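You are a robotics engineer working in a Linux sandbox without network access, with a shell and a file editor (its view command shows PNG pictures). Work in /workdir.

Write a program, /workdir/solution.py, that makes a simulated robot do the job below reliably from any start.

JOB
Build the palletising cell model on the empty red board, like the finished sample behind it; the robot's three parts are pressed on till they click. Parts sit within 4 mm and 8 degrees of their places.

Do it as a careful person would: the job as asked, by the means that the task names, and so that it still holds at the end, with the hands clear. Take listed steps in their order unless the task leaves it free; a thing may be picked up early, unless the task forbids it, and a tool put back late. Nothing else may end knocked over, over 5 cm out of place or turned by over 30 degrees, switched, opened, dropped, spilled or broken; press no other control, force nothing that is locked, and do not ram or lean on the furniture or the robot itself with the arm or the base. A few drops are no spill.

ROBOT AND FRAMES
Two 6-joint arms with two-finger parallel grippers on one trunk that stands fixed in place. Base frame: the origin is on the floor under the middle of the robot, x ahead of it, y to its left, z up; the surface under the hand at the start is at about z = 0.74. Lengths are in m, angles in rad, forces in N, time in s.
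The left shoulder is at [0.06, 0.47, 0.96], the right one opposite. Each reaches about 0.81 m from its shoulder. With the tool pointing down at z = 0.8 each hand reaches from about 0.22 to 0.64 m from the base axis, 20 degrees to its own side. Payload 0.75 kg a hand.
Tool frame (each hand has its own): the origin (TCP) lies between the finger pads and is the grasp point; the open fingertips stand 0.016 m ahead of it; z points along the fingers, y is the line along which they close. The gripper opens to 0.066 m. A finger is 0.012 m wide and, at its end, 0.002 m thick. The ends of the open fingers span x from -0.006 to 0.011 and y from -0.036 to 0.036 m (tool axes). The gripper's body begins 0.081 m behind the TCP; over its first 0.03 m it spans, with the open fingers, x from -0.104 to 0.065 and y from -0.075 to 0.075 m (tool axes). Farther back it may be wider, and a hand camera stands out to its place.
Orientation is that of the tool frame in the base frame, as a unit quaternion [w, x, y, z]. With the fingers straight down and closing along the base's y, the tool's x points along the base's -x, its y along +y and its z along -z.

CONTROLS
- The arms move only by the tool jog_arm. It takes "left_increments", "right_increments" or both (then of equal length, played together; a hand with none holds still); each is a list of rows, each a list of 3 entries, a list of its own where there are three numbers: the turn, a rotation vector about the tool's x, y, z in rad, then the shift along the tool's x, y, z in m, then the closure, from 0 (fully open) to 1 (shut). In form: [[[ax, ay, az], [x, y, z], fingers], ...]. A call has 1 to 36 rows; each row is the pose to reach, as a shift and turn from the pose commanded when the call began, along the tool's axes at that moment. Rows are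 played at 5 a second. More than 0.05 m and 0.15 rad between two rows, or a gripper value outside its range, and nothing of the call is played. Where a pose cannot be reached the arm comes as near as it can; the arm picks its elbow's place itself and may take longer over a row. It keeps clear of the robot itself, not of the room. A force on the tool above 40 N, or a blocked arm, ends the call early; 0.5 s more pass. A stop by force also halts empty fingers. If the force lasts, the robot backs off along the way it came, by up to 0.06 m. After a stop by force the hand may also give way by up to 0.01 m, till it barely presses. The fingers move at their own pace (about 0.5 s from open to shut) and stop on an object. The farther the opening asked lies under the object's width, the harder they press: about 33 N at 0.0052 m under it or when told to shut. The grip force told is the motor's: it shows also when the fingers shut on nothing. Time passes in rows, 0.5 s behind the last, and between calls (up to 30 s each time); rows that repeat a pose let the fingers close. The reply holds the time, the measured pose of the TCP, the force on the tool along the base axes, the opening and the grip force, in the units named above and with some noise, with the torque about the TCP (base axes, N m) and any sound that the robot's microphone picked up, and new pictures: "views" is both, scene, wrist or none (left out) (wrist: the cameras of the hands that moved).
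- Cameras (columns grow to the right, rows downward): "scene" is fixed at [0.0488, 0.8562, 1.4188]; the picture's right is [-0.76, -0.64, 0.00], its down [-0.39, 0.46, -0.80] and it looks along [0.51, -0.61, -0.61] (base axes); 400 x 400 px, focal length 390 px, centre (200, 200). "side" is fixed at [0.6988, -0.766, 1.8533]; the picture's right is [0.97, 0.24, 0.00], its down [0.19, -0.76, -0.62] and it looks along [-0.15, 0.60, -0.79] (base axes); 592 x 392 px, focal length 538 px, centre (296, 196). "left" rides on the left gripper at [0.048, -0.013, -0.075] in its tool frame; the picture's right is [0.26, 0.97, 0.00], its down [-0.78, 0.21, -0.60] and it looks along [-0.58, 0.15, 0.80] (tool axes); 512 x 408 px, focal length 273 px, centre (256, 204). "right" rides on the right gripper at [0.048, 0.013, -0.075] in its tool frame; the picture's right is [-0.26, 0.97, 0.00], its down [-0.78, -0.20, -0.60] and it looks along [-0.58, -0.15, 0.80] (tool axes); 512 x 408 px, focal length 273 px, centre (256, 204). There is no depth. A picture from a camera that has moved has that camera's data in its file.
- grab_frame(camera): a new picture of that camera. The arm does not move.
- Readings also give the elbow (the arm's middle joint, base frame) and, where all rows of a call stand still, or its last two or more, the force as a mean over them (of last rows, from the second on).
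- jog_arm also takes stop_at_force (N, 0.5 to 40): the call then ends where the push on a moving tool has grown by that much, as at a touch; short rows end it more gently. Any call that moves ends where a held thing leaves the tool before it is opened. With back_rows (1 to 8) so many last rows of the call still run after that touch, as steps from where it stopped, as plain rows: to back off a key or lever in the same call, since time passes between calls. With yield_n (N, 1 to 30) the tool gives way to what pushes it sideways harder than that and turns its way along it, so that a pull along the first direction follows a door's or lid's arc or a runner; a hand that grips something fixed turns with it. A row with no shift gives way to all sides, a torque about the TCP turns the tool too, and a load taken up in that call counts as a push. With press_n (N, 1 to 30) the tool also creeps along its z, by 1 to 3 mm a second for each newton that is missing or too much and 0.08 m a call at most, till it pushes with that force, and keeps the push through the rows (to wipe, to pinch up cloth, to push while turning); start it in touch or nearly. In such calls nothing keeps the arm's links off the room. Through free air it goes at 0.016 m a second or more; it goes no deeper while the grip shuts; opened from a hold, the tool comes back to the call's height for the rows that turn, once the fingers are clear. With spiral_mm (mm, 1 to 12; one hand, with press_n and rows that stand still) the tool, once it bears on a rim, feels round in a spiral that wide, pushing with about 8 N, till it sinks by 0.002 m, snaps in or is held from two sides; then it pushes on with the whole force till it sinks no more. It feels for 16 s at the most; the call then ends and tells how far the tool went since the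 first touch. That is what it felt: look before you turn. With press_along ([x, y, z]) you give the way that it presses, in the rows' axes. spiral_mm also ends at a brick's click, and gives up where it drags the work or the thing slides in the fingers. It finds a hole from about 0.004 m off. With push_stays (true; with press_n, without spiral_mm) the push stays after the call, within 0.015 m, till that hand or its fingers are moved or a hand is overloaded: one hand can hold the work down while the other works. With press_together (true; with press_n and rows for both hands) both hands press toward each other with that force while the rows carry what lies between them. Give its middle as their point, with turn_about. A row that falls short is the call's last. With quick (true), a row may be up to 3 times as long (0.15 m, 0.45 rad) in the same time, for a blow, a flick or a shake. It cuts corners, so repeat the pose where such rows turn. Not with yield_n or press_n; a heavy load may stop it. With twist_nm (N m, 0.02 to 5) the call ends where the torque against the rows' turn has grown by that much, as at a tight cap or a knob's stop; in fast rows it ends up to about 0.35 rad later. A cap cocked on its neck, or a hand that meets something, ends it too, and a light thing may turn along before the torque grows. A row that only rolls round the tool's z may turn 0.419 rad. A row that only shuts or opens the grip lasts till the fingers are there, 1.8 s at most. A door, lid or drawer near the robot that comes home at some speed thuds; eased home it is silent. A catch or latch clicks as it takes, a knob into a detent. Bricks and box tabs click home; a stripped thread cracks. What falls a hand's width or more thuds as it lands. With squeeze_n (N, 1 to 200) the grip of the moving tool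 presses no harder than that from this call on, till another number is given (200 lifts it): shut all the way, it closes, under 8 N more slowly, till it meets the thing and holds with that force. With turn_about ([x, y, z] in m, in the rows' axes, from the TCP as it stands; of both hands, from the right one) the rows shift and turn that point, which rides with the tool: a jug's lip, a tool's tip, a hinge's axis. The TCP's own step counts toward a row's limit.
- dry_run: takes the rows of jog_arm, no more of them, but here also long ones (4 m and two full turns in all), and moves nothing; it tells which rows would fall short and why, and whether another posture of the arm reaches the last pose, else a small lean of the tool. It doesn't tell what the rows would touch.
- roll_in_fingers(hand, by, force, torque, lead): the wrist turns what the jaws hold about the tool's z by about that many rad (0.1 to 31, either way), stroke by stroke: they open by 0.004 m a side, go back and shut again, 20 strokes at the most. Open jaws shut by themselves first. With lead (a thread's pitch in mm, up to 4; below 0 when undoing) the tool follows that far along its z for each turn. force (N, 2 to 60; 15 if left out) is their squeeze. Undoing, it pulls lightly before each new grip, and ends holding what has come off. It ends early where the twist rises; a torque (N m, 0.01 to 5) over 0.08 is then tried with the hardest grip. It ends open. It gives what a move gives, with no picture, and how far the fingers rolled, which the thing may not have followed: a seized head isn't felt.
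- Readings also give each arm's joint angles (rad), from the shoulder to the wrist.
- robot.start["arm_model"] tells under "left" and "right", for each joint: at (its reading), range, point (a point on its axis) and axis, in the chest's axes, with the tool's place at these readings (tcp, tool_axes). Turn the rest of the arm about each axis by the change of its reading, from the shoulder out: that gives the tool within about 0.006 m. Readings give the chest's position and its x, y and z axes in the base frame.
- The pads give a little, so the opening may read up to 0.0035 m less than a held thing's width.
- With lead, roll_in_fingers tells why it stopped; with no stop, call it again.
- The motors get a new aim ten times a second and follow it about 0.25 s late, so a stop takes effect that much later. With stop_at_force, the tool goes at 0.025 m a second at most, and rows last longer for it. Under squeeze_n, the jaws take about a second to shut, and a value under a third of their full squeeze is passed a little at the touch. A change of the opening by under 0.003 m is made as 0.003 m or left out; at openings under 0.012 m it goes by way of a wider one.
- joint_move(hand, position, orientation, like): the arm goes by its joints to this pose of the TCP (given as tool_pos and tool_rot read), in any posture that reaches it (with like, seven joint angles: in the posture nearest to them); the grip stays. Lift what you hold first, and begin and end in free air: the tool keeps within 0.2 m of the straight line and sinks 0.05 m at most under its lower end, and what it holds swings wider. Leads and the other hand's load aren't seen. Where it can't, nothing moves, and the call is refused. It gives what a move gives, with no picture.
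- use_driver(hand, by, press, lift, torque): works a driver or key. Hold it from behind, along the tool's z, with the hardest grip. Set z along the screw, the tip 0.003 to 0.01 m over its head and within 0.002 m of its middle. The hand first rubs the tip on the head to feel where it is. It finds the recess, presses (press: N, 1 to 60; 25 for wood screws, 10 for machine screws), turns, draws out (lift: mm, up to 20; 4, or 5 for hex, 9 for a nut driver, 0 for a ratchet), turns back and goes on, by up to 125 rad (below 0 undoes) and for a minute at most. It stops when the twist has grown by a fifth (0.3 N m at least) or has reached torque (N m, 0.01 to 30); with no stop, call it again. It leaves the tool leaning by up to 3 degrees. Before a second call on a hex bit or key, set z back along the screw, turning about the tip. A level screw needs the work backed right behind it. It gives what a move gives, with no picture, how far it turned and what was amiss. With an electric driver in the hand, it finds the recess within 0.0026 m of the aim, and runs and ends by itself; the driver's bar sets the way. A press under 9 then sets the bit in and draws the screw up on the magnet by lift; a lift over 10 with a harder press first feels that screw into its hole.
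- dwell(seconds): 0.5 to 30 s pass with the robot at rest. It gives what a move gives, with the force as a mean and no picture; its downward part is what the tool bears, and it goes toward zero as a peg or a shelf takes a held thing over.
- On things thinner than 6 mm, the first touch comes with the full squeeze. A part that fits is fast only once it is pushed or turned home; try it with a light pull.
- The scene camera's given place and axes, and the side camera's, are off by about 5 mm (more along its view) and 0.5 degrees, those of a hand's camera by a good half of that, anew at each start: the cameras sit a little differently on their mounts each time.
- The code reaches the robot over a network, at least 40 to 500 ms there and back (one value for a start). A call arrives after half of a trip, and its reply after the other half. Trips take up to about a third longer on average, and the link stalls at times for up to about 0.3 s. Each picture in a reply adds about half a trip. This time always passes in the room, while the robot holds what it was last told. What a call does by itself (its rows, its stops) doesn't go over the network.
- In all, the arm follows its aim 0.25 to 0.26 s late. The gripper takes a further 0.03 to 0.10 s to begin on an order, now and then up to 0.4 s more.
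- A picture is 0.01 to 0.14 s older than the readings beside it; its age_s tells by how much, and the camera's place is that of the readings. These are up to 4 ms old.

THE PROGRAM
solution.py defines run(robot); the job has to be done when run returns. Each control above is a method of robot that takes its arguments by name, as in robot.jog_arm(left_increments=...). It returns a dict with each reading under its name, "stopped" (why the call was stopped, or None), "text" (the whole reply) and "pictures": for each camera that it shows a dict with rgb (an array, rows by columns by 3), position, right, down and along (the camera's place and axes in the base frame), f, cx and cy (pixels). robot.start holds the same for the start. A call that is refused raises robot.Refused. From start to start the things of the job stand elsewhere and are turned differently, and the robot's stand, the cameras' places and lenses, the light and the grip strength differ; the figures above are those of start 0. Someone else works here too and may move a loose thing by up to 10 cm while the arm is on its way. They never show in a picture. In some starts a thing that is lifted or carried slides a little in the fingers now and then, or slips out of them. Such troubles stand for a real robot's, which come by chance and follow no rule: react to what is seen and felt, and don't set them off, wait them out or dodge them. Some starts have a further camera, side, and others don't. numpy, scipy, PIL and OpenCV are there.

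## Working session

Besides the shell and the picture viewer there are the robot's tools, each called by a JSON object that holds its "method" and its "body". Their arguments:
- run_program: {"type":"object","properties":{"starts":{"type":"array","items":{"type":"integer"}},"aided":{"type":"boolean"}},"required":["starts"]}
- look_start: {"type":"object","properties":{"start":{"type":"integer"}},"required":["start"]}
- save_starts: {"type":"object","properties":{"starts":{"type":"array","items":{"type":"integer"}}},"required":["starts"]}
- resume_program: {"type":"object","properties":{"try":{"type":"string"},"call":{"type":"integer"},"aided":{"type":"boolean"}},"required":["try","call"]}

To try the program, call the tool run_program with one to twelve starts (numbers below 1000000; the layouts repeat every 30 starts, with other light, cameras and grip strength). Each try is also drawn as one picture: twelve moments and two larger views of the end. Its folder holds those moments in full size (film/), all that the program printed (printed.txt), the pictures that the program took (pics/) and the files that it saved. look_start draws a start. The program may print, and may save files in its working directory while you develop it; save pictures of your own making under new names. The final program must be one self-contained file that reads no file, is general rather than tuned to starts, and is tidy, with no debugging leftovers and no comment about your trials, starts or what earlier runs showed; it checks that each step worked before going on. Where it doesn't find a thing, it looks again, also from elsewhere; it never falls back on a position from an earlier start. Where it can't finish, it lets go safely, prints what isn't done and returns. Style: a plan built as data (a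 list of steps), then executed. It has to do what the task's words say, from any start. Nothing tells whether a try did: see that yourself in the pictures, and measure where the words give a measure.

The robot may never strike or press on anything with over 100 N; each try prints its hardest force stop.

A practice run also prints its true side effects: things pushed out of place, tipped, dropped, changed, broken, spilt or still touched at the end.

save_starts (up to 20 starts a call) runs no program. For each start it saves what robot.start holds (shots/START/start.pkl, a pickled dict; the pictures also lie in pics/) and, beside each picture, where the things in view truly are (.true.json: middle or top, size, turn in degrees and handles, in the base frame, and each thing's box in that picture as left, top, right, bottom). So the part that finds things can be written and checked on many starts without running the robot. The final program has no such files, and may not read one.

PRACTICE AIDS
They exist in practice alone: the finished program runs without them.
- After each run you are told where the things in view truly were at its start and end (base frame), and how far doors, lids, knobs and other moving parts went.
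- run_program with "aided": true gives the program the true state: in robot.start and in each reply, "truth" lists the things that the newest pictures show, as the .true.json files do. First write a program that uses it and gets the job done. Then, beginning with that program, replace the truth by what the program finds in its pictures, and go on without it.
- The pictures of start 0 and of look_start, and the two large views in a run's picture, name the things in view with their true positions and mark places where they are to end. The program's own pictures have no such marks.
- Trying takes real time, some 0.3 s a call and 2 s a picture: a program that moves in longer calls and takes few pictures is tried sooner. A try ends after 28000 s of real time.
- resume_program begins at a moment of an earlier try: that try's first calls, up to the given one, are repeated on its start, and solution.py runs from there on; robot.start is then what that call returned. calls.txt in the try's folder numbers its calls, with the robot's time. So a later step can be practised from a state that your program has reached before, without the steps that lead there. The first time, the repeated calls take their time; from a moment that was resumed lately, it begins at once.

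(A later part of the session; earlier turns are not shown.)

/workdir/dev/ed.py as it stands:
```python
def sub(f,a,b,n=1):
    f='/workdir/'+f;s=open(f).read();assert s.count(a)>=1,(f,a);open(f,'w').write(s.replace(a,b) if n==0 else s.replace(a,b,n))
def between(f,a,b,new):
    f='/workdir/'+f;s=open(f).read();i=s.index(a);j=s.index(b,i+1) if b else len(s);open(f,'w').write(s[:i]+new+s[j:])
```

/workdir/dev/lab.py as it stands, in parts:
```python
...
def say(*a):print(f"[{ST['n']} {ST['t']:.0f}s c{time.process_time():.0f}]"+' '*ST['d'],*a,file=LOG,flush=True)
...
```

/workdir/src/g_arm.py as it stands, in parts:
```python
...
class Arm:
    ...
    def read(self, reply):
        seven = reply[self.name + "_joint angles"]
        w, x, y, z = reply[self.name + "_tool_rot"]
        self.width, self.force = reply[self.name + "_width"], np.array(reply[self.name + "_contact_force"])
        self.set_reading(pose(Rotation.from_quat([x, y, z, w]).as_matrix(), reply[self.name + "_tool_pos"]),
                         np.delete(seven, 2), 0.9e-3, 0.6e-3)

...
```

```bash
cd /workdir; cat src/l_mover.py src/m_scout.py
```

```text
# ---------------------------------------------------------------- getting about

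PARK = np.array([0, -0.3, 1.7, 0, 1.6, 0])


@functools.lru_cache(maxsize=None)
def outlooks():
    """Camera poses round a point that show it in the part of the picture which the fingers leave free."""
    sights = [rot_z(bearing * DEG) @ rot_y((90 + dip) * DEG) for bearing in range(0, 360, 20) for dip in range(20, 90, 15)]
    return np.array([[pose(R @ rot_z(roll * DEG) @ rot(-17 * DEG * X), -distance * R[:, 2]) for roll in range(0, 360, 30)]
                     for R in sights for distance in (0.15, 0.2, 0.26, 0.33, 0.42)])


def thinned(points, spacing):
    return points[np.unique(np.round(points / spacing), axis=0, return_index=True)[1]]


class Mover:
    """Moves one arm about without touching anything, as things stand when it is made."""

    def __init__(self, world, arm, blind=False):
        self.world, self.arm, self.other = world, arm, world.other(arm)
        self.relief = world.relief(more=[UNSEEN] * blind)
        self.carried = world.carried(arm)
        self.few = thinned(self.carried, 0.02)
        self.other_balls = self.balls(self.other, self.other.pose, thinned(world.carried(self.other), 0.02))

    @staticmethod
    def balls(arm, tools, points):
        centres, radii = arm_balls(arm.side, tools)
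        return np.concatenate([centres, apply_all(tools, points)], -2), np.r_[radii, [0.006] * len(points)]

    def apart(self, tools):
        return balls_apart(self.balls(self.arm, tools, self.few), self.other_balls)

    def crowding(self, tools):
        apart = self.apart(tools)
        return self.relief.crowding(self.arm.side, tools, self.carried) + sum(w * (apart < m + 0.005) for m, w in MARGINS)

    def tools_along(self, stops):
        return np.array([self.arm.calibration.tool(q) for a, b in zip(stops, stops[1:]) for q in [a, *joint_line(a, b, 0.05)]])

    def above(self, q, least=0.0):
        """The joint readings at which the hand is clear, as little as may be above where it is at q."""
        calibration, options = self.arm.calibration, []
        T = calibration.tool(q)
        for height in np.arange(0, 0.2, 0.015):
            q = calibration.joints(shifted(T, height * Z), q)
            if height >= least:
                options.append((self.relief.crowding(self.arm.side, shifted(calibration.tool(q), -0.005 * Z), self.carried), height, q))
                if options[-1][0] == 0:
                    break
        return min(options, key=lambda option: option[:2])[2]

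    def rise(self):
        q = self.above(self.arm.q)
        if np.abs(q - self.arm.q).max() > 0.015:
            self.arm.glide(self.arm.calibration.tool(q), 0.02)

    def way_to(self, goal):
        """Joint readings to pass on the way; they are bent away from the straight line till it is clear."""
        start, random = self.arm.q, np.random.default_rng(0)
        ends = self.crowding(self.tools_along([start, start]))[0] + self.crowding(self.tools_along([goal, goal]))[0]

        def rate(stops):
            crowding = self.crowding(self.tools_along([start, *stops, goal]))
            return crowding.sum() + 0.02 * len(crowding), crowding.sum() <= 2 * ends + 2, crowding.max(), stops

        best = rate([])
        for attempt in range(200):
            if best[1]:
                break
            stops = best[3] if len(best[3]) and attempt % 3 else start + np.outer(np.sort(random.random(2)) ** [2, 0.5], goal - start)
            change = random.normal(size=(2, 6)) * [0.2, 0.2, 0.25, 0.2, 0.3, 0.4] - [0, 0.25, 0, 0, 0, 0]
            stops = np.clip(stops + change * random.random((2, 1)) * (0.5 + attempt / 100), JOINT_LOW + 0.3, JOINT_HIGH - 0.05)
            best = min(best, rate(stops), key=lambda option: option[0])
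        if best[2] >= 100 > ends:
            raise Trouble("there is no free way for the arm")
        return [*best[3], goal]

    def make_room(self, *stops):
        """Sends the other hand home if it is idle and near this one's way."""
        if (not self.world.riders(self.other) and np.abs(self.other.q - PARK).max() > 0.1
                and self.apart(self.tools_along([self.arm.q, *stops])).min() < 0.06):
            Mover(self.world, self.other).travel(PARK, False)
            self.__init__(self.world, self.arm)

    def travel(self, goal, first_right=True):
        self.rise()
        if first_right:
            self.make_room(goal)
        for q in self.way_to(goal):
            self.arm.swing(q)
        for thing in self.world.riders(self.arm):
            thing.disturb(0.7 * DEG, 0.5 * MM)

    def joints(self, tool):
        cost, q = posture_costs(self.arm, tool, True)
        if cost == np.inf:
            raise Trouble("that is out of the arm's reach")
        return self.arm.calibration.joints(tool, q)

    def approach(self, tool, least):
        """Goes to a clear place straight above that pose of the tool."""
        q = self.joints(tool)
        high = self.above(q, least)
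        self.make_room(high, q)
        self.travel(high)

    def hidden(self, points, eyes, but):
        """The share of the points that something hides from each eye."""
        scene = self.world.scene(but) + [(shape, self.other.pose) for shape in (BODY, fingers(round(self.other.width / MM)))]
        centres, radii = (values[-6:] for values in arm_balls(self.other.side, self.other.pose))
        shares = []
        for point in points:
            rays, to = eyes - point, centres - point
            along = np.clip(rays @ to.T / (rays ** 2).sum(1, keepdims=True), 0, 1)
            blocked = (np.linalg.norm(along[..., None] * rays[:, None] - to, axis=2) < radii).any(1)
            for shape, T in scene:
                blocked |= shape.cast(apply(inv(T), point), rays @ T[:3, :3])[0] < 1
            shares.append(blocked)
        return np.mean(shares, 0)

    def outlook(self, points, but=(), earlier=(), distance=0.15, dip=35 * DEG):
        """The cost and joint readings of the best view of the points, from another side than the earlier eyes."""
        centre, cameras = points.mean(0), outlooks().copy()
        offsets = cameras[:, 0, :3, 3].copy()
        cameras[..., :3, 3] += centre
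        tools = cameras @ inv(self.world.cameras[self.arm].local)
        costs, q = posture_costs(self.arm, tools, True)
        view_costs = (8 * np.abs(np.linalg.norm(offsets, axis=1) - distance) + 4 * self.hidden(points, centre + offsets, but)
                      + (np.arcsin(unit(offsets)[:, 2]) - dip) ** 2
                      + sum(2 * np.maximum(unit(offsets) @ unit(eye - centre), 0) ** 4 for eye in earlier))
        costs = (0.5 * costs + view_costs[:, None] + 0.08 * np.abs(q - self.arm.q).sum(-1)).ravel()
        order = np.argsort(costs)[:np.isfinite(costs).sum()]
        for batch in np.array_split(order, len(order) // 40 + 1):
            poses = tools.reshape(-1, 4, 4)[batch]
            clear = (self.crowding(poses) == 0) & (self.apart(poses) > 0.04)
            if clear.any():
                return costs[batch[clear][0]], q.reshape(-1, 6)[batch[clear][0]]
        return np.inf, None


# ---------------------------------------------------------------- looking about

SURVEY = np.array([[0.9, 0.5, 0.9, 0, 2.0, -0.5], [0.5, 0.5, 0.9, 0, 1.6, -0.9],
                   [0.2, 0.3, 1.2, 0, 1.9, -0.2], [-0.1, 0.2, 1.3, 0, 2.0, -0.3]])
LOOKOUTS = np.array([(x, y, TABLE_Z) for x in (0.33, 0.52, 0.72) for y in np.arange(-0.6, 0.61, 0.2)])


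def some(points, count=8):
    return points[np.linspace(0, len(points) - 1, count).astype(int)]


class Scout:
    """Decides where to look from, and finds things again that are not where they were."""

    def __init__(self, world):
        self.world = world

    def survey(self):
        world = self.world
        for arm in world.arms:
            arm.grip(FULL_OPENING)
            Mover(world, arm, True).travel(PARK)
        for arm in world.arms:
            first = arm.look()
            for q in SURVEY:
                Mover(world, arm, True).travel(q)
                if arm not in world.cameras:
                    world.mount_camera(arm, [first, arm.look()])
                world.look(arm)
            Mover(world, arm, True).travel(PARK)
        for thing in world.things:
            if thing.lost:
                world.search(thing, world.views)
        self.hunt([thing for thing in world.things if thing.lost])

    def go_and_look(self, arms, points, blind=False, **wishes):
        """Takes the best picture of the points that one of these arms can get; None if there is none."""
        movers = [Mover(self.world, arm, blind) for arm in arms if not self.world.riders(arm)]
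        _, q, mover = min([(*mover.outlook(points, **wishes), mover) for mover in movers],
                          key=lambda option: option[0], default=(0, None, None))
        if q is None:
            return None
        mover.travel(q, len(arms) > 1)
        mover.arm.grip(FULL_OPENING)
        return self.world.look(mover.arm)

    def hunt(self, things, near=None):
        """Looks for lost things all over the table, beginning near a place, till they are found."""
        world, views = self.world, []
        places = LOOKOUTS if near is None else [near, near, *sorted(LOOKOUTS, key=lambda place: norm(place - near))]
        for place in places:
            if not any(thing.lost for thing in things):
                break
            eyes = [view.pose[:3, 3] for view in views if view.sees(place, world.scene())]
            if len(eyes) < 2:
                view = self.go_and_look(world.arms, (place + 0.01 * Z)[None], True, earlier=eyes, distance=0.3, dip=65 * DEG)
                if view:
                    views.append(view)
                    self.take_bearings(view)
                    for thing in things:
                        if thing.lost:
                            world.search(thing, [view])

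    def take_bearings(self, view, but=None):
        """Learns how the camera lies from the largest known things in its picture."""
        world = self.world
        marks = [thing for thing in world.things if thing.known and not thing.parent and thing is not but
                 and thing.kind.name != "sample" and view.shows(thing, -100 if thing is world.board else 20)
                 and norm(thing.middle - view.pose[:3, 3]) < 0.22 + 3 * thing.kind.shape.radius]
        for thing in sorted(marks, key=lambda thing: -thing.kind.shape.radius)[:2]:
            world.sight(thing, view, thing.disturbed)

    def relocate(self, thing, view):
        """Searches the picture for a thing that did not show at its place; tells whether it was found."""
        thing.lost = True
        found = self.world.search(thing, [view])
        thing.lost = False
        return found

    def expect(self, view, thing):
        """Brings the thing up to date from the picture and tells whether it showed; trouble if it has gone."""
        world = self.world
        before, carrier = thing.pose, thing.parent if isinstance(thing.parent, Thing) else None
        self.take_bearings(view, carrier or thing)
        if carrier and world.sight(carrier, view, True) is False:
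            self.relocate(carrier, view)
        seen = world.sight(thing, view, True)
        if seen is False and not thing.parent and not self.relocate(thing, view):
            world.lose(thing)
            raise Trouble(f"the {thing.kind.name} is not where it was")
        if norm(apply(before, thing.kind.shape.middle) - thing.middle) > 0.025:
            raise Trouble(f"the {thing.kind.name} has moved")
        return bool(seen) or seen is False and not thing.parent

    def check_round(self, view, point, but):
        """Makes sure that the loose things near the point are where they were."""
        for thing in self.world.things[2:]:
            if (thing.known and not thing.parent and thing not in but and view.shows(thing, 20)
                    and norm((thing.middle - point)[:2]) < 0.14 + thing.kind.shape.radius
                    and self.world.sight(thing, view, True) is False):
                self.relocate(thing, view)

    def inspect(self, thing):
        """Looks at the thing from several sides, till it is sure which way round it lies."""
        eyes = []
        while not thing.way_known and len(eyes) < 5:
            view = self.go_and_look(self.world.arms, some(apply(thing.pose, thing.kind.load)), but=[thing], earlier=eyes,
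                                    dip=(70 if thing.kind.name == "base" else 40) * DEG)
            if not view:
                break
            eyes.append(view.pose[:3, 3])
            self.expect(view, thing)
        thing.evidence[0] += 25
```

```bash
cd /workdir; cat src/n_hands.py src/o_builder.py src/p_run.py dev/lab.py dev/mk.sh dev/lg.sh dev/core.py
```

```text
# ---------------------------------------------------------------- handling the parts

Place = namedtuple("Place", "support seat depth clicks aside")
GRIP_ERROR = 0.0045
IN_SOCKET = spread(0.6 * DEG, 0.35 * MM)


def way_out(tool):
    """The direction nearest to straight up in which open fingers slide off a part."""
    return unit(Z - tool[2, 1] * tool[:3, 1])


def misfit(thing, T):
    """How far the thing is from the pose T: the distance of its middle, and the angle."""
    kind, R = thing.kind, T[:3, :3].T @ thing.pose[:3, :3]
    angle = math.acos(min(1, R[2, 2])) if kind.round else min(norm(rotvec(R @ spin[:3, :3])) for spin in kind.spins)
    return norm((thing.middle - apply(T, kind.shape.middle)) * [1, 1, 0.6]), angle


class Hands:
    """Picks parts up, passes them over and puts them in place, checking each move."""

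    def __init__(self, world, scout):
        self.world, self.scout = world, scout

    def see(self, arm, thing):
        return self.scout.expect(self.world.look(arm), thing)

    def close_on(self, thing, hold, away, seen):
        """Brings the open fingers round the part, coming against the direction away, and shuts them."""
        arm, world = hold.arm, self.world
        arm.grip(opening_for(hold.width))
        arm.come(thing.pose @ hold.tool, away, 0.018, 0.002)
        if not (self.see(arm, thing) or seen):
            view = self.scout.go_and_look([world.other(arm)], some(apply(thing.pose, thing.kind.load)), but=[thing])
            if not (view and self.scout.expect(view, thing)):
                raise Trouble(f"the {thing.kind.name} does not show where the fingers are to close")
        arm.come(thing.pose @ hold.tool, away, 0, 0.001)
        if norm(apply(thing.pose @ hold.tool, PAD) - apply(arm.pose, PAD)) > 0.004:
            raise Trouble("something is in the fingers' way")
        arm.grip(0)
        if abs(arm.width + 0.001 - hold.width) > GRIP_ERROR:
            raise Trouble(f"the fingers did not close on the {thing.kind.name} as they should")
        self.take(arm, thing, apply(hold.tool, PAD))

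    def take(self, arm, thing, pinched):
        """The part rides with the hand from now on; the fingers have drawn its pinched point to their middle."""
        tool, point = arm.pose, apply(thing.pose, pinched)
        thing.attach(arm)
        thing.loosen(spread(0.8 * DEG, [0.5 * MM, 2 * MM, 0.5 * MM], tool[:3, :3], point - thing.pose[:3, 3]))
        across_pads = tool[:3, 1] @ (slopes_at(thing, point) - slopes_at(arm, point))[3:]
        weight = np.array([[(0.3 * MM) ** -2]])
        self.world.belief.learn(across_pads[None], weight, weight[0] * (tool[:3, 1] @ (tool[:3, 3] - point)))

    def let_go(self, arm, away=None, distance=0.03):
        """Opens the fingers a little and draws them off."""
        if arm.closure == 1:
            arm.grip(opening_for(arm.width + 0.001))
        arm.glide(shifted(arm.pose, distance * (way_out(arm.pose) if away is None else away)), 0.008, False)

    def pick(self, thing, hold):
        arm, world, rack = hold.arm, self.world, thing.parent
        Mover(world, arm).rise()
        arm.grip(FULL_OPENING)
        Mover(world, arm).approach(thing.pose @ hold.tool, 0.04)
        view = world.look(arm)
        seen = self.scout.expect(view, thing)
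        self.scout.check_round(view, thing.middle, [thing, rack])
        tool = thing.pose @ hold.tool
        if hold_costs(arm, tool[None], np.array([hold.width]), world.relief([thing]), True)[0] == np.inf:
            raise Trouble(f"there is no room to take the {thing.kind.name} that way")
        try:
            self.close_on(thing, hold, way_out(tool), seen)
        except Trouble:
            thing.disturb(2 * DEG, 2 * MM)
            self.let_go(arm)
            raise
        arm.glide(shifted(arm.pose, 0.02 * Z), 0.003, False)
        if rack:
            rack.disturb(0.5 * DEG, 0.7 * MM)
        Mover(world, arm).rise()

    def hand_over(self, thing, meeting):
        world, giver, hold = self.world, thing.parent, meeting.taker
        taker, mover = hold.arm, Mover(self.world, thing.parent)
        mover.travel(mover.joints(meeting.giver_pose))
        self.see(giver, thing)
        Mover(world, taker).rise()
        taker.grip(FULL_OPENING)
        mover = Mover(world, taker)
        mover.travel(mover.joints(thing.pose @ hold.tool @ pose(p=-0.06 * Z)))
        thing.disturbed = True
        seen = self.see(taker, thing)
        if hands_apart(inv(thing.local), giver.width, hold.tool, hold.width) < 0.01:
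            raise Trouble(f"the {thing.kind.name} has slid, and leaves no room for the other hand")
        try:
            self.close_on(thing, hold, -(thing.pose @ hold.tool)[:3, 2], seen)
        except Trouble:
            self.let_go(taker, -taker.pose[:3, 2], 0.06)
            raise
        giver.rest()
        self.let_go(giver, -giver.pose[:3, 2], 0.06)
        taker.rest()
        thing.disturb(1.5 * DEG, 0.7 * MM)

    def put(self, thing, place):
        """Sets the held part down at the place, lets go and tells whether it sits right."""
        world, arm, other = self.world, thing.parent, self.world.other(thing.parent)

        def goal(height=0.0):
            return shifted(place.support.pose @ place.seat if place.support else place.seat, height * Z)

        def tool(height):
            return goal(height) @ inv(thing.local)

        def look(eyes):
            seen = False
            for eye in eyes:
                view = world.look(eye)
                self.check_place(view, thing, place)
                seen |= self.scout.expect(view, thing)
            return seen

        hover, aside = place.depth + 0.005, world.board.pose[:3, :3] @ place.aside
        Mover(world, arm).approach(shifted(tool(hover), aside), 0.015)
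        look([arm])
        arm.come(shifted(tool(hover), aside), Z, 0.004, 0.002, thing.local[:3, 3])
        eyes, foot = [arm], thing.kind.load[thing.kind.load[:, 2] < 0.025]
        if place.depth and self.scout.go_and_look([other], some(apply(thing.pose, foot)), but=[thing], dip=30 * DEG,
                                                  earlier=[world.cameras[arm].pose[:3, 3]]):
            eyes.append(other)
        for _ in range(5):
            look(eyes[::-1])
            off = norm((thing.pose[:3, 3] - goal()[:3, 3])[:2])
            arm.settle(tool(hover), 0.0007, thing.local[:3, 3], 0.004)
            if off > 0.004:
                look(eyes[::-1])
                arm.settle(tool(hover), 0.0007, thing.local[:3, 3], 0.004)
            if self.lower(thing, tool, place.depth):
                break
            arm.glide(shifted(arm.pose, (hover - (thing.pose - goal())[2, 3]) * Z), 0.003, False)
            thing.disturb(1 * DEG, 0.5 * MM)
            world.board.disturb(0.2 * DEG, 0.5 * MM)
        else:
            raise Trouble(f"the {thing.kind.name} does not go in")
        clicked = place.clicks and self.press(thing, goal)
        arm.push(arm.q, goal()[:3, 3], 0 * Z, 1)
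        thing.attach(None)
        thing.loosen(spread(1.5 * DEG, 1.5 * MM))
        self.let_go(arm)
        Mover(world, arm).rise()
        arm.grip(FULL_OPENING)
        thing.disturbed = True
        if place.depth:
            world.board.disturb(*((0.7 * DEG, 2 * MM) if place.clicks else (0.2 * DEG, 0.5 * MM)))
        seen = look(eyes[::-1])
        distance, angle = misfit(thing, goal())
        return clicked if place.clicks else seen and distance < 0.0025 and angle < 4 * DEG

    def check_place(self, view, thing, place):
        if place.support not in (None, self.world.board):
            self.world.sight(place.support, view)

    def lower(self, thing, tool, depth):
        """Lowers the held part till it is just over its seat; tells whether it got there."""
        arm, foot = thing.parent, thing.local[:3, 3]
        if not depth:
            arm.settle(tool(0.001), 0.0007, foot, 0.002)
        for height in sorted({max(depth - 0.006, 0.0), 0.0}, reverse=True) if depth else ():
            arm.glide(tool(height), 0.002, False)
            if (apply(arm.pose, foot) - apply(tool(height), foot))[2] > 0.003:
                return False
        return True

    def press(self, thing, goal):
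        """Pushes the part straight down, harder and harder; tells whether it clicked."""
        arm, sideways = thing.parent, np.zeros(3)
        start, q = arm.pose, arm.q
        for force in (8, 16, 22, 27, 31, 35, 45):
            q = arm.calibration.joints(shifted(start, (arm.pose - start)[2, 3] * Z), q)
            reply = arm.push(q, goal()[:3, 3], force * (sideways - Z))
            if "snap" in reply["text"]:
                return True
            if reply["stopped"]:
                break
            sideways += 0.6 * arm.force * [1, 1, 0] / max(force, 16)
        return False


# ---------------------------------------------------------------- working through the plan

MOST_MOVES = 16


class Builder:
    """Carries out the steps of a plan, one checked move at a time."""

    def __init__(self, robot):
        self.world = World(robot)
        self.scout = Scout(self.world)
        self.hands = Hands(self.world, self.scout)
        self.placed, self.moves, self.in_hand = {}, Counter(), None

    def seat(self, step):
        return self.world.board.pose @ step.seat

    def router(self, step, but=(), beside=()):
        relief = self.world.relief(but, [(KINDS[other.kind].shape, self.seat(other)) for other in beside])
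        return Router(self.world.arms, KINDS[step.kind], relief, self.seat(step), step.clicks)

    def access(self, step, beside=()):
        """How awkward it is to put this step's part in place, were those of the other steps there already."""
        router = self.router(step, beside=beside)
        return min([route.cost for route in router.finishes(router.all_holds)[:1]] + [20])

    def ordered(self, plan):
        """The steps in an order in which each leaves room for the later ones, found from the last to the first."""
        alone, left, order = {step.name: self.access(step) for step in plan}, list(plan), []
        while left:
            harms = []
            for step in reversed(left):
                if not any(step.name in other.after for other in left):
                    harms.append((self.access(step, [other for other in left if other is not step]) - alone[step.name], step))
                    if harms[-1][0] < 0.5:
                        break
            last = min(harms, key=lambda harm: harm[0])[1]
            left, order = [step for step in left if step is not last], [last] + order
        return order

    def stock(self, step):
        return [thing for thing in self.world.things if thing.kind.name == step.kind and thing not in self.placed.values()]

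    def best_pick(self, step, lenient):
        """The part that is best taken for the step, and its route."""
        options = [(Route(np.inf, None), None)]
        for thing in self.stock(step):
            if thing.known:
                router = self.router(step, [thing])
                options.append((router.route(router.picks(thing.pose, lenient), lenient), thing))
        return min(options, key=lambda option: option[0].cost)

    def next_pick(self, plan):
        """The first step that can be done now and does not shut out an earlier one, with its part and route."""
        ready = [step for step in plan if step.name not in self.placed and self.moves[step.name] < MOST_MOVES
                 and all(name in self.placed for name in step.after)]
        for lenient in (False, True):
            for i, step in enumerate(ready):
                route, thing = self.best_pick(step, lenient)
                if route.hold and (lenient or all(self.access(skipped, [step]) < self.access(skipped) + 3 for skipped in ready[:i])):
                    return step, thing, route
        return None

    def place_for(self, step, plan, T):
        """The place that the pose T stands for; a part that clicks onto another is measured against that one."""
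        below = next((other for other in plan if step.clicks and other.name in step.after), None)
        support, origin = (self.placed[below.name], self.seat(below)) if below else (self.world.board, self.world.board.pose)
        return Place(support, inv(origin) @ T, step.depth, step.clicks, np.array(step.aside, float))

    def carry_on(self, step, thing, plan):
        """Takes the held part one move nearer to its place."""
        arm, router = thing.parent, self.router(step)
        then = router.route([Hold(arm, inv(thing.local), arm.width + 0.001, 0.0)], True).then
        if then is None or self.moves[step.name] > MOST_MOVES:
            raise Stuck(f"the {step.name} cannot be brought to its place")
        if isinstance(then, Pass):
            self.hands.hand_over(thing, then)
        elif not then.final:
            self.hands.put(thing, Place(None, then.pose, 0.0, False, np.zeros(3)))
        else:
            place = self.place_for(step, plan, then.pose)
            if not self.hands.put(thing, place):
                raise Trouble("it does not sit right")
            if step.depth:
                thing.put(place.support.pose @ place.seat, IN_SOCKET, self.world.board)
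            else:
                thing.attach(self.world.board)
            self.placed[step.name] = thing

    def recover(self):
        """After trouble: notes what has been dropped, and looks for what is lost."""
        world = self.world
        for arm in world.arms:
            if arm.closure == 1 and arm.width < 0.003:
                for thing in world.riders(arm):
                    world.lose(thing, True)
                arm.grip(FINGER_ROOM)
            Mover(world, arm).rise()
        for thing in world.things:
            if thing.lost and not thing.hunted:
                thing.hunted = True
                self.scout.hunt([thing], thing.middle * [1, 1, 0] + TABLE_Z * Z)
                thing.hunted = thing.lost

    def build(self, plan):
        self.scout.survey()
        plan = self.ordered(plan)
        while True:
            held = next((thing for thing in self.world.things if thing.held), None)
            if not held:
                choice = self.next_pick(plan)
                if not choice:
                    return
                step, thing, route = choice
            self.moves[step.name] += 1
            try:
                if held:
                    self.carry_on(step, held, plan)
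                elif not thing.way_known:
                    self.scout.inspect(thing)
                else:
                    self.hands.pick(thing, route.hold)
            except Trouble as trouble:
                print(f"{step.name}: {trouble}")
                self.recover()


class Stuck(Exception):
    """There is no way to go on."""


def run(robot):
    builder = Builder(robot)
    try:
        builder.build(PLAN)
    except (Stuck, Trouble) as trouble:
        print(trouble)
    for arm in builder.world.arms:
        Mover(builder.world, arm).travel(PARK)
    missing = [step.name for step in PLAN if step.name not in builder.placed]
    print("Not done: " + ", ".join(missing) if missing else "The model is built.")

import pickle,time,traceback
SC=np.r_[[1/DEG]*3,[1000]*3]
np.set_printoptions(precision=1,suppress=True,linewidth=200)
LOG=open('log.txt','w');ST={'n':0,'v':0,'t':0,'d':0}
def say(*a):print(f"[{ST['n']} {ST['t']:.0f}s c{time.process_time():.0f}]"+' '*ST['d'],*a,file=LOG,flush=True)
def extra(r):return [l for l in r['text'].split('\n') if l and not l.startswith(('left_','right_','chest','time_s','taken','left joints allow','right joints allow'))]
class Rec:
    def __init__(s,robot):s.robot=robot;s.start=robot.start;s.Refused=robot.Refused
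    def __getattr__(s,name):
        if name.startswith('__'):raise AttributeError(name)
        def f(**k):
            ST['n']+=1
            try:r=getattr(s.robot,name)(**k)
            except s.Refused as e:say('REFUSED',name,e,k if name=='joint_move' else '');raise
            ST['t']=r.get('time_s',ST['t'])
            if extra(r) and name!='grab_frame':say('TEXT',name,extra(r))
            if r.get('truth'):ST['truth']=r['truth']
            return r
        return f
def brief(x):
    if isinstance(x,Thing):return f'{x.kind.name}@{x.middle*1000}'
    if isinstance(x,Arm):return x.name
    if isinstance(x,Hold):return f'{x.arm.name} pad{apply(x.tool,PAD)*1000} z{x.tool[:3,2]} w{x.width*1000:.0f} c{x.cost:.1f}'
    if isinstance(x,Pass):return f'pass at {x.giver_pose[:3,3]*1000} to {brief(x.taker)}'
    if isinstance(x,Step):return x.name
    return ''
def traced(cls,name,show=lambda r:r):
    old=getattr(cls,name)
    def f(self,*a,**k):
        say('>',name,*[b for b in map(brief,a) if b]);ST['d']+=1
        try:r=old(self,*a,**k)
        except Exception as e:ST['d']-=1;say('!',name,repr(e));raise
        ST['d']-=1
        if r is not None:say('<',name,show(r))
        return r
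    setattr(cls,name,f)
for c,n in((Hands,'pick'),(Hands,'hand_over'),(Hands,'put'),(Hands,'press'),(Scout,'inspect'),(Scout,'hunt'),(Scout,'relocate'),(Builder,'recover')):traced(c,n)
traced(Builder,'ordered',lambda r:[s.name for s in r])
traced(Builder,'next_pick',lambda r:(r[0].name,brief(r[1]),round(r[2].cost,1),type(r[2].then).__name__))
def patch(cls):
    def deco(f):
        old=getattr(cls,f.__name__);setattr(cls,f.__name__,lambda self,*a,**k:f(old,self,*a,**k))
    return deco
def dump(w,v):
    p=v.picture;im=(255*(p.rgb[...,::-1]/255.)**.7).astype(np.uint8);im=cv2.resize(im,None,fx=2,fy=2,interpolation=cv2.INTER_CUBIC)
    for t in v.tried:
        if t.known:
            L=outline(p,t.kind.shape,t.pose,w.around(t,v),5)
            if len(L.points):
                for q in (p.project(apply(t.pose,L.points))[0]+.5)*2-.5:cv2.circle(im,(int(round(q[0]*8)),int(round(q[1]*8))),8,(0,255,0),-1,cv2.LINE_AA,3)
    cv2.putText(im,f'v{v.n}',(5,25),0,.8,(255,255,255),2);cv2.imwrite(f'v{v.n:03d}.jpg',im,[1,80])
@patch(World)
def look(old,w,arm):
    v=old(w,arm);ST['v']+=1;v.n=ST['v'];v.tried=[];v.call=ST['n']
    pickle.dump(dict(call=v.call,arm=arm.name,camera=v.pose,f=v.picture.f,things=[(t.kind.name,t.pose,t.known,getattr(t.parent,'name',None),w.belief.doubt(w.slopes_in(v,t))) for t in w.things],hands=[(a.pose,a.width) for a in w.arms]),open(f'v{v.n:03d}.pkl','wb'))
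    return v
@patch(World)
def match(old,w,*a,**k):
    m=old(w,*a,**k);ST['m'].append(m);return m
@patch(World)
def sight(old,w,t,v,*a,**k):
    ST['m']=[];T=inv(v.pose)@t.pose;r=old(w,t,v,*a,**k)
    if ST['m'] and ST.get('surveyed') and r is not None:
        m=ST['m'];v.tried.append(t);R=both(v.pose[:3,:3]);say(f'v{v.n} {v.arm.name[0]} {t.kind.name} {r} {m[0].share:.2f}'+(f'/{max(x.share for x in m[1:]):.2f}' if m[1:] else ''),f'n{m[0].count:.0f}',R@twist_between(T,inv(v.pose)@t.pose)*SC,(t.evidence-t.evidence[0])[1:] if len(t.evidence)>1 else '');dump(w,v)
    return r
@patch(World)
def search(old,w,t,vs,*a,**k):
    r=old(w,t,vs,*a,**k);say('search',t.kind.name,r,[round(f.quality,2) for f in w.finds],brief(t) if r else '',[v.n for v in vs][-1]);return r
@patch(Scout)
def survey(old,s):
    old(s);ST['surveyed']=1;w=s.world
    pickle.dump(([(t.kind.name,t.pose) for t in w.things if t.known],[a.calibration.state for a in w.arms]),open('lay.pkl','wb'))
@patch(Hands)
def lower(old,h,t,tool,depth):
    a=t.parent;o=lambda:(apply(a.pose,t.local[:3,3])-apply(tool(0),t.local[:3,3]))*1000;b=o();f=a.force;r=old(h,t,tool,depth)
    say('lower',r,'depth',depth*1000,'from',b,'to',o(),'F',a.force-f,'tilt',round(math.degrees(math.acos(-a.pose[2,2]))));return r
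@patch(Hands)
def take(old,h,a,t,p):
    say('take width',round(a.width*1000,1),'pad off',a.pose[:3,:3].T@(apply(t.pose,p)-apply(a.pose,PAD))*1000,'tilt',round(math.degrees(math.acos(-a.pose[2,2]))));old(h,a,t,p)
@patch(Arm)
def push(old,a,q,point,force,*r):
    T=a.pose;x=old(a,q,point,force,*r)
    if norm(force):say('push',force,'read',a.force,'moved',twist_between(T,a.pose)*SC)
    return x
class Pk(pickle.Pickler):
    def persistent_id(s,o):
        if isinstance(o,type) and globals().get(o.__name__) is o:return('g',o.__name__)
        if isinstance(o,Kind):return('k',o.name)
        if isinstance(o,Rec):return('r',)
        if isinstance(o,Backdrop):return('n',)
        if o is BODY:return('g','BODY')
def keep(b):
    with open(f's{ST["n"]:04d}.pkl','wb') as f:Pk(f).dump(b)
@patch(Builder)
def recover(old,b):keep(b);old(b)
@patch(Builder)
def ordered(old,b,p):keep(b);return old(b,p)
@patch(Builder)
def build(old,b,p):
    try:old(b,p)
    finally:keep(b)
_misfit=misfit
def misfit(t,T):
    r=_misfit(t,T);say('misfit',t.kind.name,twist_between(T,t.pose)*SC,f'{r[0]*1000:.1f}mm {r[1]/DEG:.1f}deg');return r
_run=run
def run(robot):
    try:_run(Rec(robot))
    except BaseException:say(traceback.format_exc());raise
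    finally:say('END')
#!/bin/sh
cd /workdir; cat src/[a-y]_*.py dev/lab.py ${1:+dev/$1.py} > solution.py; python -m py_compile solution.py
#!/bin/sh
# lg.sh run [pattern] : condensed log
cut -c1-${W:-175} /workdir/runs/$1/log.txt | grep -E "${2:-next_pick \(|lower|misfit|push|TEXT|REFUSED|\! |False|Error|END|hand_over|hunt|inspect|relocate}"
import glob,pickle,sys,time
for f in sorted(glob.glob('/workdir/src/[a-y]_*.py')):
    exec(compile(open(f).read(),f,'exec'),globals())
np.set_printoptions(precision=2,suppress=True,linewidth=220)
def pics(run):
    L=pickle.load(open(f'/workdir/runs/{run}/log.pkl','rb'));out=[]
    for n,k,r in L:
        if n=='grab_frame':
            h=k['camera'];p=Picture(r['pictures'][h]);p.h=h;p.tag=r.get('tag');p.state=r.get('state');p.read=p.camera.copy();p.truth=r.get('truth');p.cmd=r.get('cmd');out.append(p)
    return out
def draw(p,items,others=(),scale=2,crop=None,gamma=0.7,step=2.0):
    im=(255*(p.rgb[...,::-1]/255.)**gamma).astype(np.uint8)
    im=cv2.resize(im,None,fx=scale,fy=scale,interpolation=cv2.INTER_CUBIC);allpx=[]
    for k,(sh,T) in enumerate(items):
        L=outline(p,sh,T,[x for j,x in enumerate(items) if j!=k]+list(others),step)
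        if not len(L.points):continue
        px=(p.project(apply(T,L.points))[0]+.5)*scale-.5;allpx.append(px)
        for q,w in zip(px,L.weight):cv2.circle(im,(int(round(q[0]*8)),int(round(q[1]*8))),7,(0,255,0) if w>.5 else (255,255,0),-1,cv2.LINE_AA,3)
    if crop and allpx:
        a=np.vstack(allpx);c=((a.min(0)+a.max(0))/2).astype(int);r=crop*scale//2
        im=cv2.copyMakeBorder(im,r,r,r,r,0)[c[1]:c[1]+2*r,c[0]:c[0]+2*r].copy()
    return im
sys.path.insert(0,'/workdir/dev')
from mont import mont
class Up(pickle.Unpickler):
    def persistent_load(s,p):return globals()[p[1]] if p[0]=='g' else KINDS[p[1]] if p[0]=='k' else None
def state(run,n=None):
    f=sorted(glob.glob(f'/workdir/runs/{run}/s[0-9]*.pkl'));f=f[-1] if n is None else f[0] if n==0 else f'/workdir/runs/{run}/s{n:04d}.pkl'
    return Up(open(f,'rb')).load()
```

```bash
cd /workdir; python - <<'E'
exec(open('/workdir/dev/ed.py').read())
sub('src/n_hands.py',"0 * Z, 1)","0 * Z)")
sub('dev/lab.py',"except BaseException:say(traceback.format_exc());raise","except Exception:say(traceback.format_exc());print('CRASH',traceback.format_exc()[-200:])")
E
sh dev/mk.sh
```

```text
(no output)
```

{"method": "run_program", "body": {"starts": [41,46,54]}}

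```text
start 41: the program ran to its end; ended at 1680 s after 766 calls; force stops 0; side effects: none; picture: runs/021_start41/film.png
truly, at the start (base frame, m): model board middle [0.441, 0.042, 0.755], turned 164.0 degrees; magazine post middle [0.618, 0.393, 0.798], turned -94.0 degrees; model fence middle [0.568, -0.182, 0.789], turned 3.0 degrees; magazine post middle [0.614, 0.345, 0.798], turned -94.0 degrees; model fence middle [0.57, -0.232, 0.789], turned 3.0 degrees; magazine post middle [0.61, 0.297, 0.798], turned -94.0 degrees; model fence middle [0.573, -0.282, 0.789], turned 3.0 degrees; model beacon middle [0.607, 0.25, 0.798], turned -94.0 degrees; model pallet middle [0.395, -0.183, 0.748], turned -64.0 degrees; model cabinet middle [0.293, 0.272, 0.783], turned -147.0 degrees; model wheel middle [0.399, 0.469, 0.752], turned 4.0 degrees; model wheel middle [0.39, 0.539, 0.752], turned 169.0 degrees; model wheel middle [0.732, 0.424, 0.752], turned -4.0 degrees; model wheel middle [0.574, 0.492, 0.752], turned 79.0 degrees; model wheel middle [0.503, 0.343, 0.752], turned -26.0 degrees; robot base middle [0.298, -0.24, 0.763], turned 178.0 degrees
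truly, at the end (base frame, m): model board middle [0.44, 0.042, 0.755], turned 164.0 degrees; magazine post middle [0.545, 0.073, 0.806], turned 121.0 degrees; model fence middle [0.286, 0.064, 0.797], turned 74.0 degrees; magazine post middle [0.59, 0.06, 0.806], turned -151.0 degrees; model fence middle [0.36, -0.03, 0.797], turned -16.0 degrees; magazine post middle [0.556, 0.027, 0.806], turned 119.0 degrees; model fence middle [0.454, -0.058, 0.797], turned -16.0 degrees; model beacon middle [0.283, -0.006, 0.806], turned -31.0 degrees; model pallet middle [0.356, 0.103, 0.764], turned 164.0 degrees; model cabinet middle [0.544, -0.062, 0.799], turned 164.0 degrees; model wheel middle [0.563, 0.054, 0.806], turned 123.0 degrees; model wheel middle [0.563, 0.054, 0.782], turned -30.0 degrees; model wheel middle [0.364, 0.125, 0.784], turned 94.0 degrees; model wheel middle [0.35, 0.079, 0.784], turned 13.0 degrees; model wheel middle [0.563, 0.054, 0.83], turned -179.0 degrees; robot base middle [0.462, 0.072, 0.78], turned 164.0 degrees
base: the base is not where it was
base: the base is not where it was
base: the base is not where it was
base: the base is not where it was
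base: the base is not where it was
base: the base is not where it was
base: the base is not where it was
base: the base is not where it was
base: the base is not where it was
base: the base is not where it was
base: the base is not where it was
base: the base is not where it was
base: the base is not where it was
fence 2: the fence is not where it was
fence 2: the fence has moved
Not done: base, upper arm, forearm

start 46: the program ran to its end; ended at 2652 s after 1279 calls; force stops 1, the hardest at 40 N; side effects: model forearm is still touched; picture: runs/021_start46/film.png
truly, at the start (base frame, m): model board middle [0.476, 0.072, 0.755], turned -168.0 degrees; magazine post middle [0.609, 0.493, 0.798], turned -89.0 degrees; model fence middle [0.659, -0.164, 0.789], turned 1.0 degrees; magazine post middle [0.61, 0.445, 0.798], turned -89.0 degrees; model fence middle [0.66, -0.214, 0.789], turned 1.0 degrees; magazine post middle [0.611, 0.397, 0.798], turned -89.0 degrees; model fence middle [0.661, -0.264, 0.789], turned 1.0 degrees; model beacon middle [0.612, 0.349, 0.798], turned -89.0 degrees; model pallet middle [0.468, -0.162, 0.748], turned -112.0 degrees; model cabinet middle [0.384, 0.292, 0.783], turned -167.0 degrees; model wheel middle [0.355, 0.359, 0.752], turned 27.0 degrees; model wheel middle [0.406, 0.575, 0.752], turned 47.0 degrees; model wheel middle [0.655, 0.285, 0.752], turned -1.0 degrees; model wheel middle [0.748, 0.413, 0.752], turned -128.0 degrees; model wheel middle [0.468, 0.351, 0.752], turned -37.0 degrees; robot base middle [0.544, -0.256, 0.763], turned 73.0 degrees
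truly, at the end (base frame, m): model board middle [0.476, 0.073, 0.755], turned -168.0 degrees; magazine post middle [0.586, 0.113, 0.806], turned -49.0 degrees; model fence middle [0.33, 0.02, 0.797], turned 102.0 degrees; magazine post middle [0.6, 0.158, 0.806], turned 39.0 degrees; model fence middle [0.534, -0.01, 0.797], turned 11.0 degrees; magazine post middle [0.554, 0.148, 0.806], turned 41.0 degrees; model fence middle [0.438, -0.029, 0.797], turned 11.0 degrees; model beacon middle [0.359, -0.044, 0.806], turned -77.0 degrees; model pallet middle [0.373, 0.087, 0.764], turned 11.0 degrees; model cabinet middle [0.616, 0.028, 0.799], turned -168.0 degrees; model wheel middle [0.581, 0.14, 0.806], turned 166.0 degrees; model wheel middle [0.581, 0.139, 0.782], turned -157.0 degrees; model wheel middle [0.369, 0.11, 0.784], turned 157.0 degrees; model wheel middle [0.378, 0.063, 0.784], turned 35.0 degrees; model wheel middle [0.581, 0.14, 0.83], turned 116.0 degrees; robot base middle [0.481, 0.109, 0.78], turned -168.0 degrees
cabinet: the cabinet does not go in
cabinet: the cabinet does not go in
pallet wheel 1: it does not sit right
fence 1: the fence is not where it was
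fence 1: the fence is not where it was
fence 1: the fence is not where it was
fence 3: the fence does not go in
fence 3: the fence is not where it was
forearm: the forearm does not show where the fingers are to close
forearm: the forearm does not show where the fingers are to close
forearm: the forearm does not show where the fingers are to close
forearm: the forearm does not show where the fingers are to close
forearm: the forearm does not show where the fingers are to close
forearm: the forearm does not show where the fingers are to close
forearm: the forearm does not show where the fingers are to close
forearm: the forearm does not show where the fingers are to close
forearm: the forearm does not show where the fingers are to close
forearm: the forearm does not show where the fingers are to close
forearm: the forearm does not show where the fingers are to close
forearm: the forearm does not show where the fingers are to close
forearm: the forearm does not show where the fingers are to close
forearm: the forearm does not show where the fingers are to close
forearm: the forearm does not show where the fingers are to close
the forearm cannot be brought to its place
Not done: forearm

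start 54: the program ran to its end; ended at 1921 s after 909 calls; force stops 1, the hardest at 40 N; side effects: none; picture: runs/021_start54/film.png
truly, at the start (base frame, m): model board middle [0.438, 0.03, 0.755], turned 18.0 degrees; magazine post middle [0.547, 0.421, 0.798], turned -65.0 degrees; model fence middle [0.537, -0.239, 0.789], turned 26.0 degrees; magazine post middle [0.567, 0.377, 0.798], turned -65.0 degrees; model fence middle [0.56, -0.284, 0.789], turned 26.0 degrees; magazine post middle [0.587, 0.334, 0.798], turned -65.0 degrees; model fence middle [0.582, -0.329, 0.789], turned 26.0 degrees; model beacon middle [0.608, 0.291, 0.798], turned -65.0 degrees; model pallet middle [0.368, -0.183, 0.748], turned -76.0 degrees; model cabinet middle [0.508, 0.552, 0.783], turned 145.0 degrees; model wheel middle [0.275, 0.257, 0.752], turned 50.0 degrees; model wheel middle [0.412, 0.25, 0.752], turned -137.0 degrees; model wheel middle [0.43, 0.378, 0.752], turned 11.0 degrees; model wheel middle [0.357, 0.333, 0.752], turned 137.0 degrees; model wheel middle [0.351, 0.462, 0.752], turned -129.0 degrees; robot base middle [0.422, -0.305, 0.763], turned -92.0 degrees
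truly, at the end (base frame, m): model board middle [0.438, 0.03, 0.755], turned 18.0 degrees; magazine post middle [0.334, -0.022, 0.806], turned -148.0 degrees; model fence middle [0.578, 0.098, 0.797], turned 108.0 degrees; magazine post middle [0.324, -0.068, 0.806], turned 78.0 degrees; model fence middle [0.466, 0.135, 0.797], turned -162.0 degrees; magazine post middle [0.369, -0.054, 0.806], turned 32.0 degrees; model fence middle [0.372, 0.105, 0.797], turned 18.0 degrees; model beacon middle [0.542, 0.157, 0.806], turned 153.0 degrees; model pallet middle [0.542, 0.026, 0.764], turned -162.0 degrees; model cabinet middle [0.294, 0.059, 0.799], turned 18.0 degrees; model wheel middle [0.342, -0.048, 0.83], turned -97.0 degrees; model wheel middle [0.536, 0.049, 0.784], turned 55.0 degrees; model wheel middle [0.342, -0.047, 0.806], turned 98.0 degrees; model wheel middle [0.55, 0.002, 0.784], turned -84.0 degrees; model wheel middle [0.343, -0.048, 0.782], turned -47.0 degrees; robot base middle [0.437, -0.007, 0.78], turned 18.0 degrees
pallet wheel 2: it does not sit right
The model is built.
```

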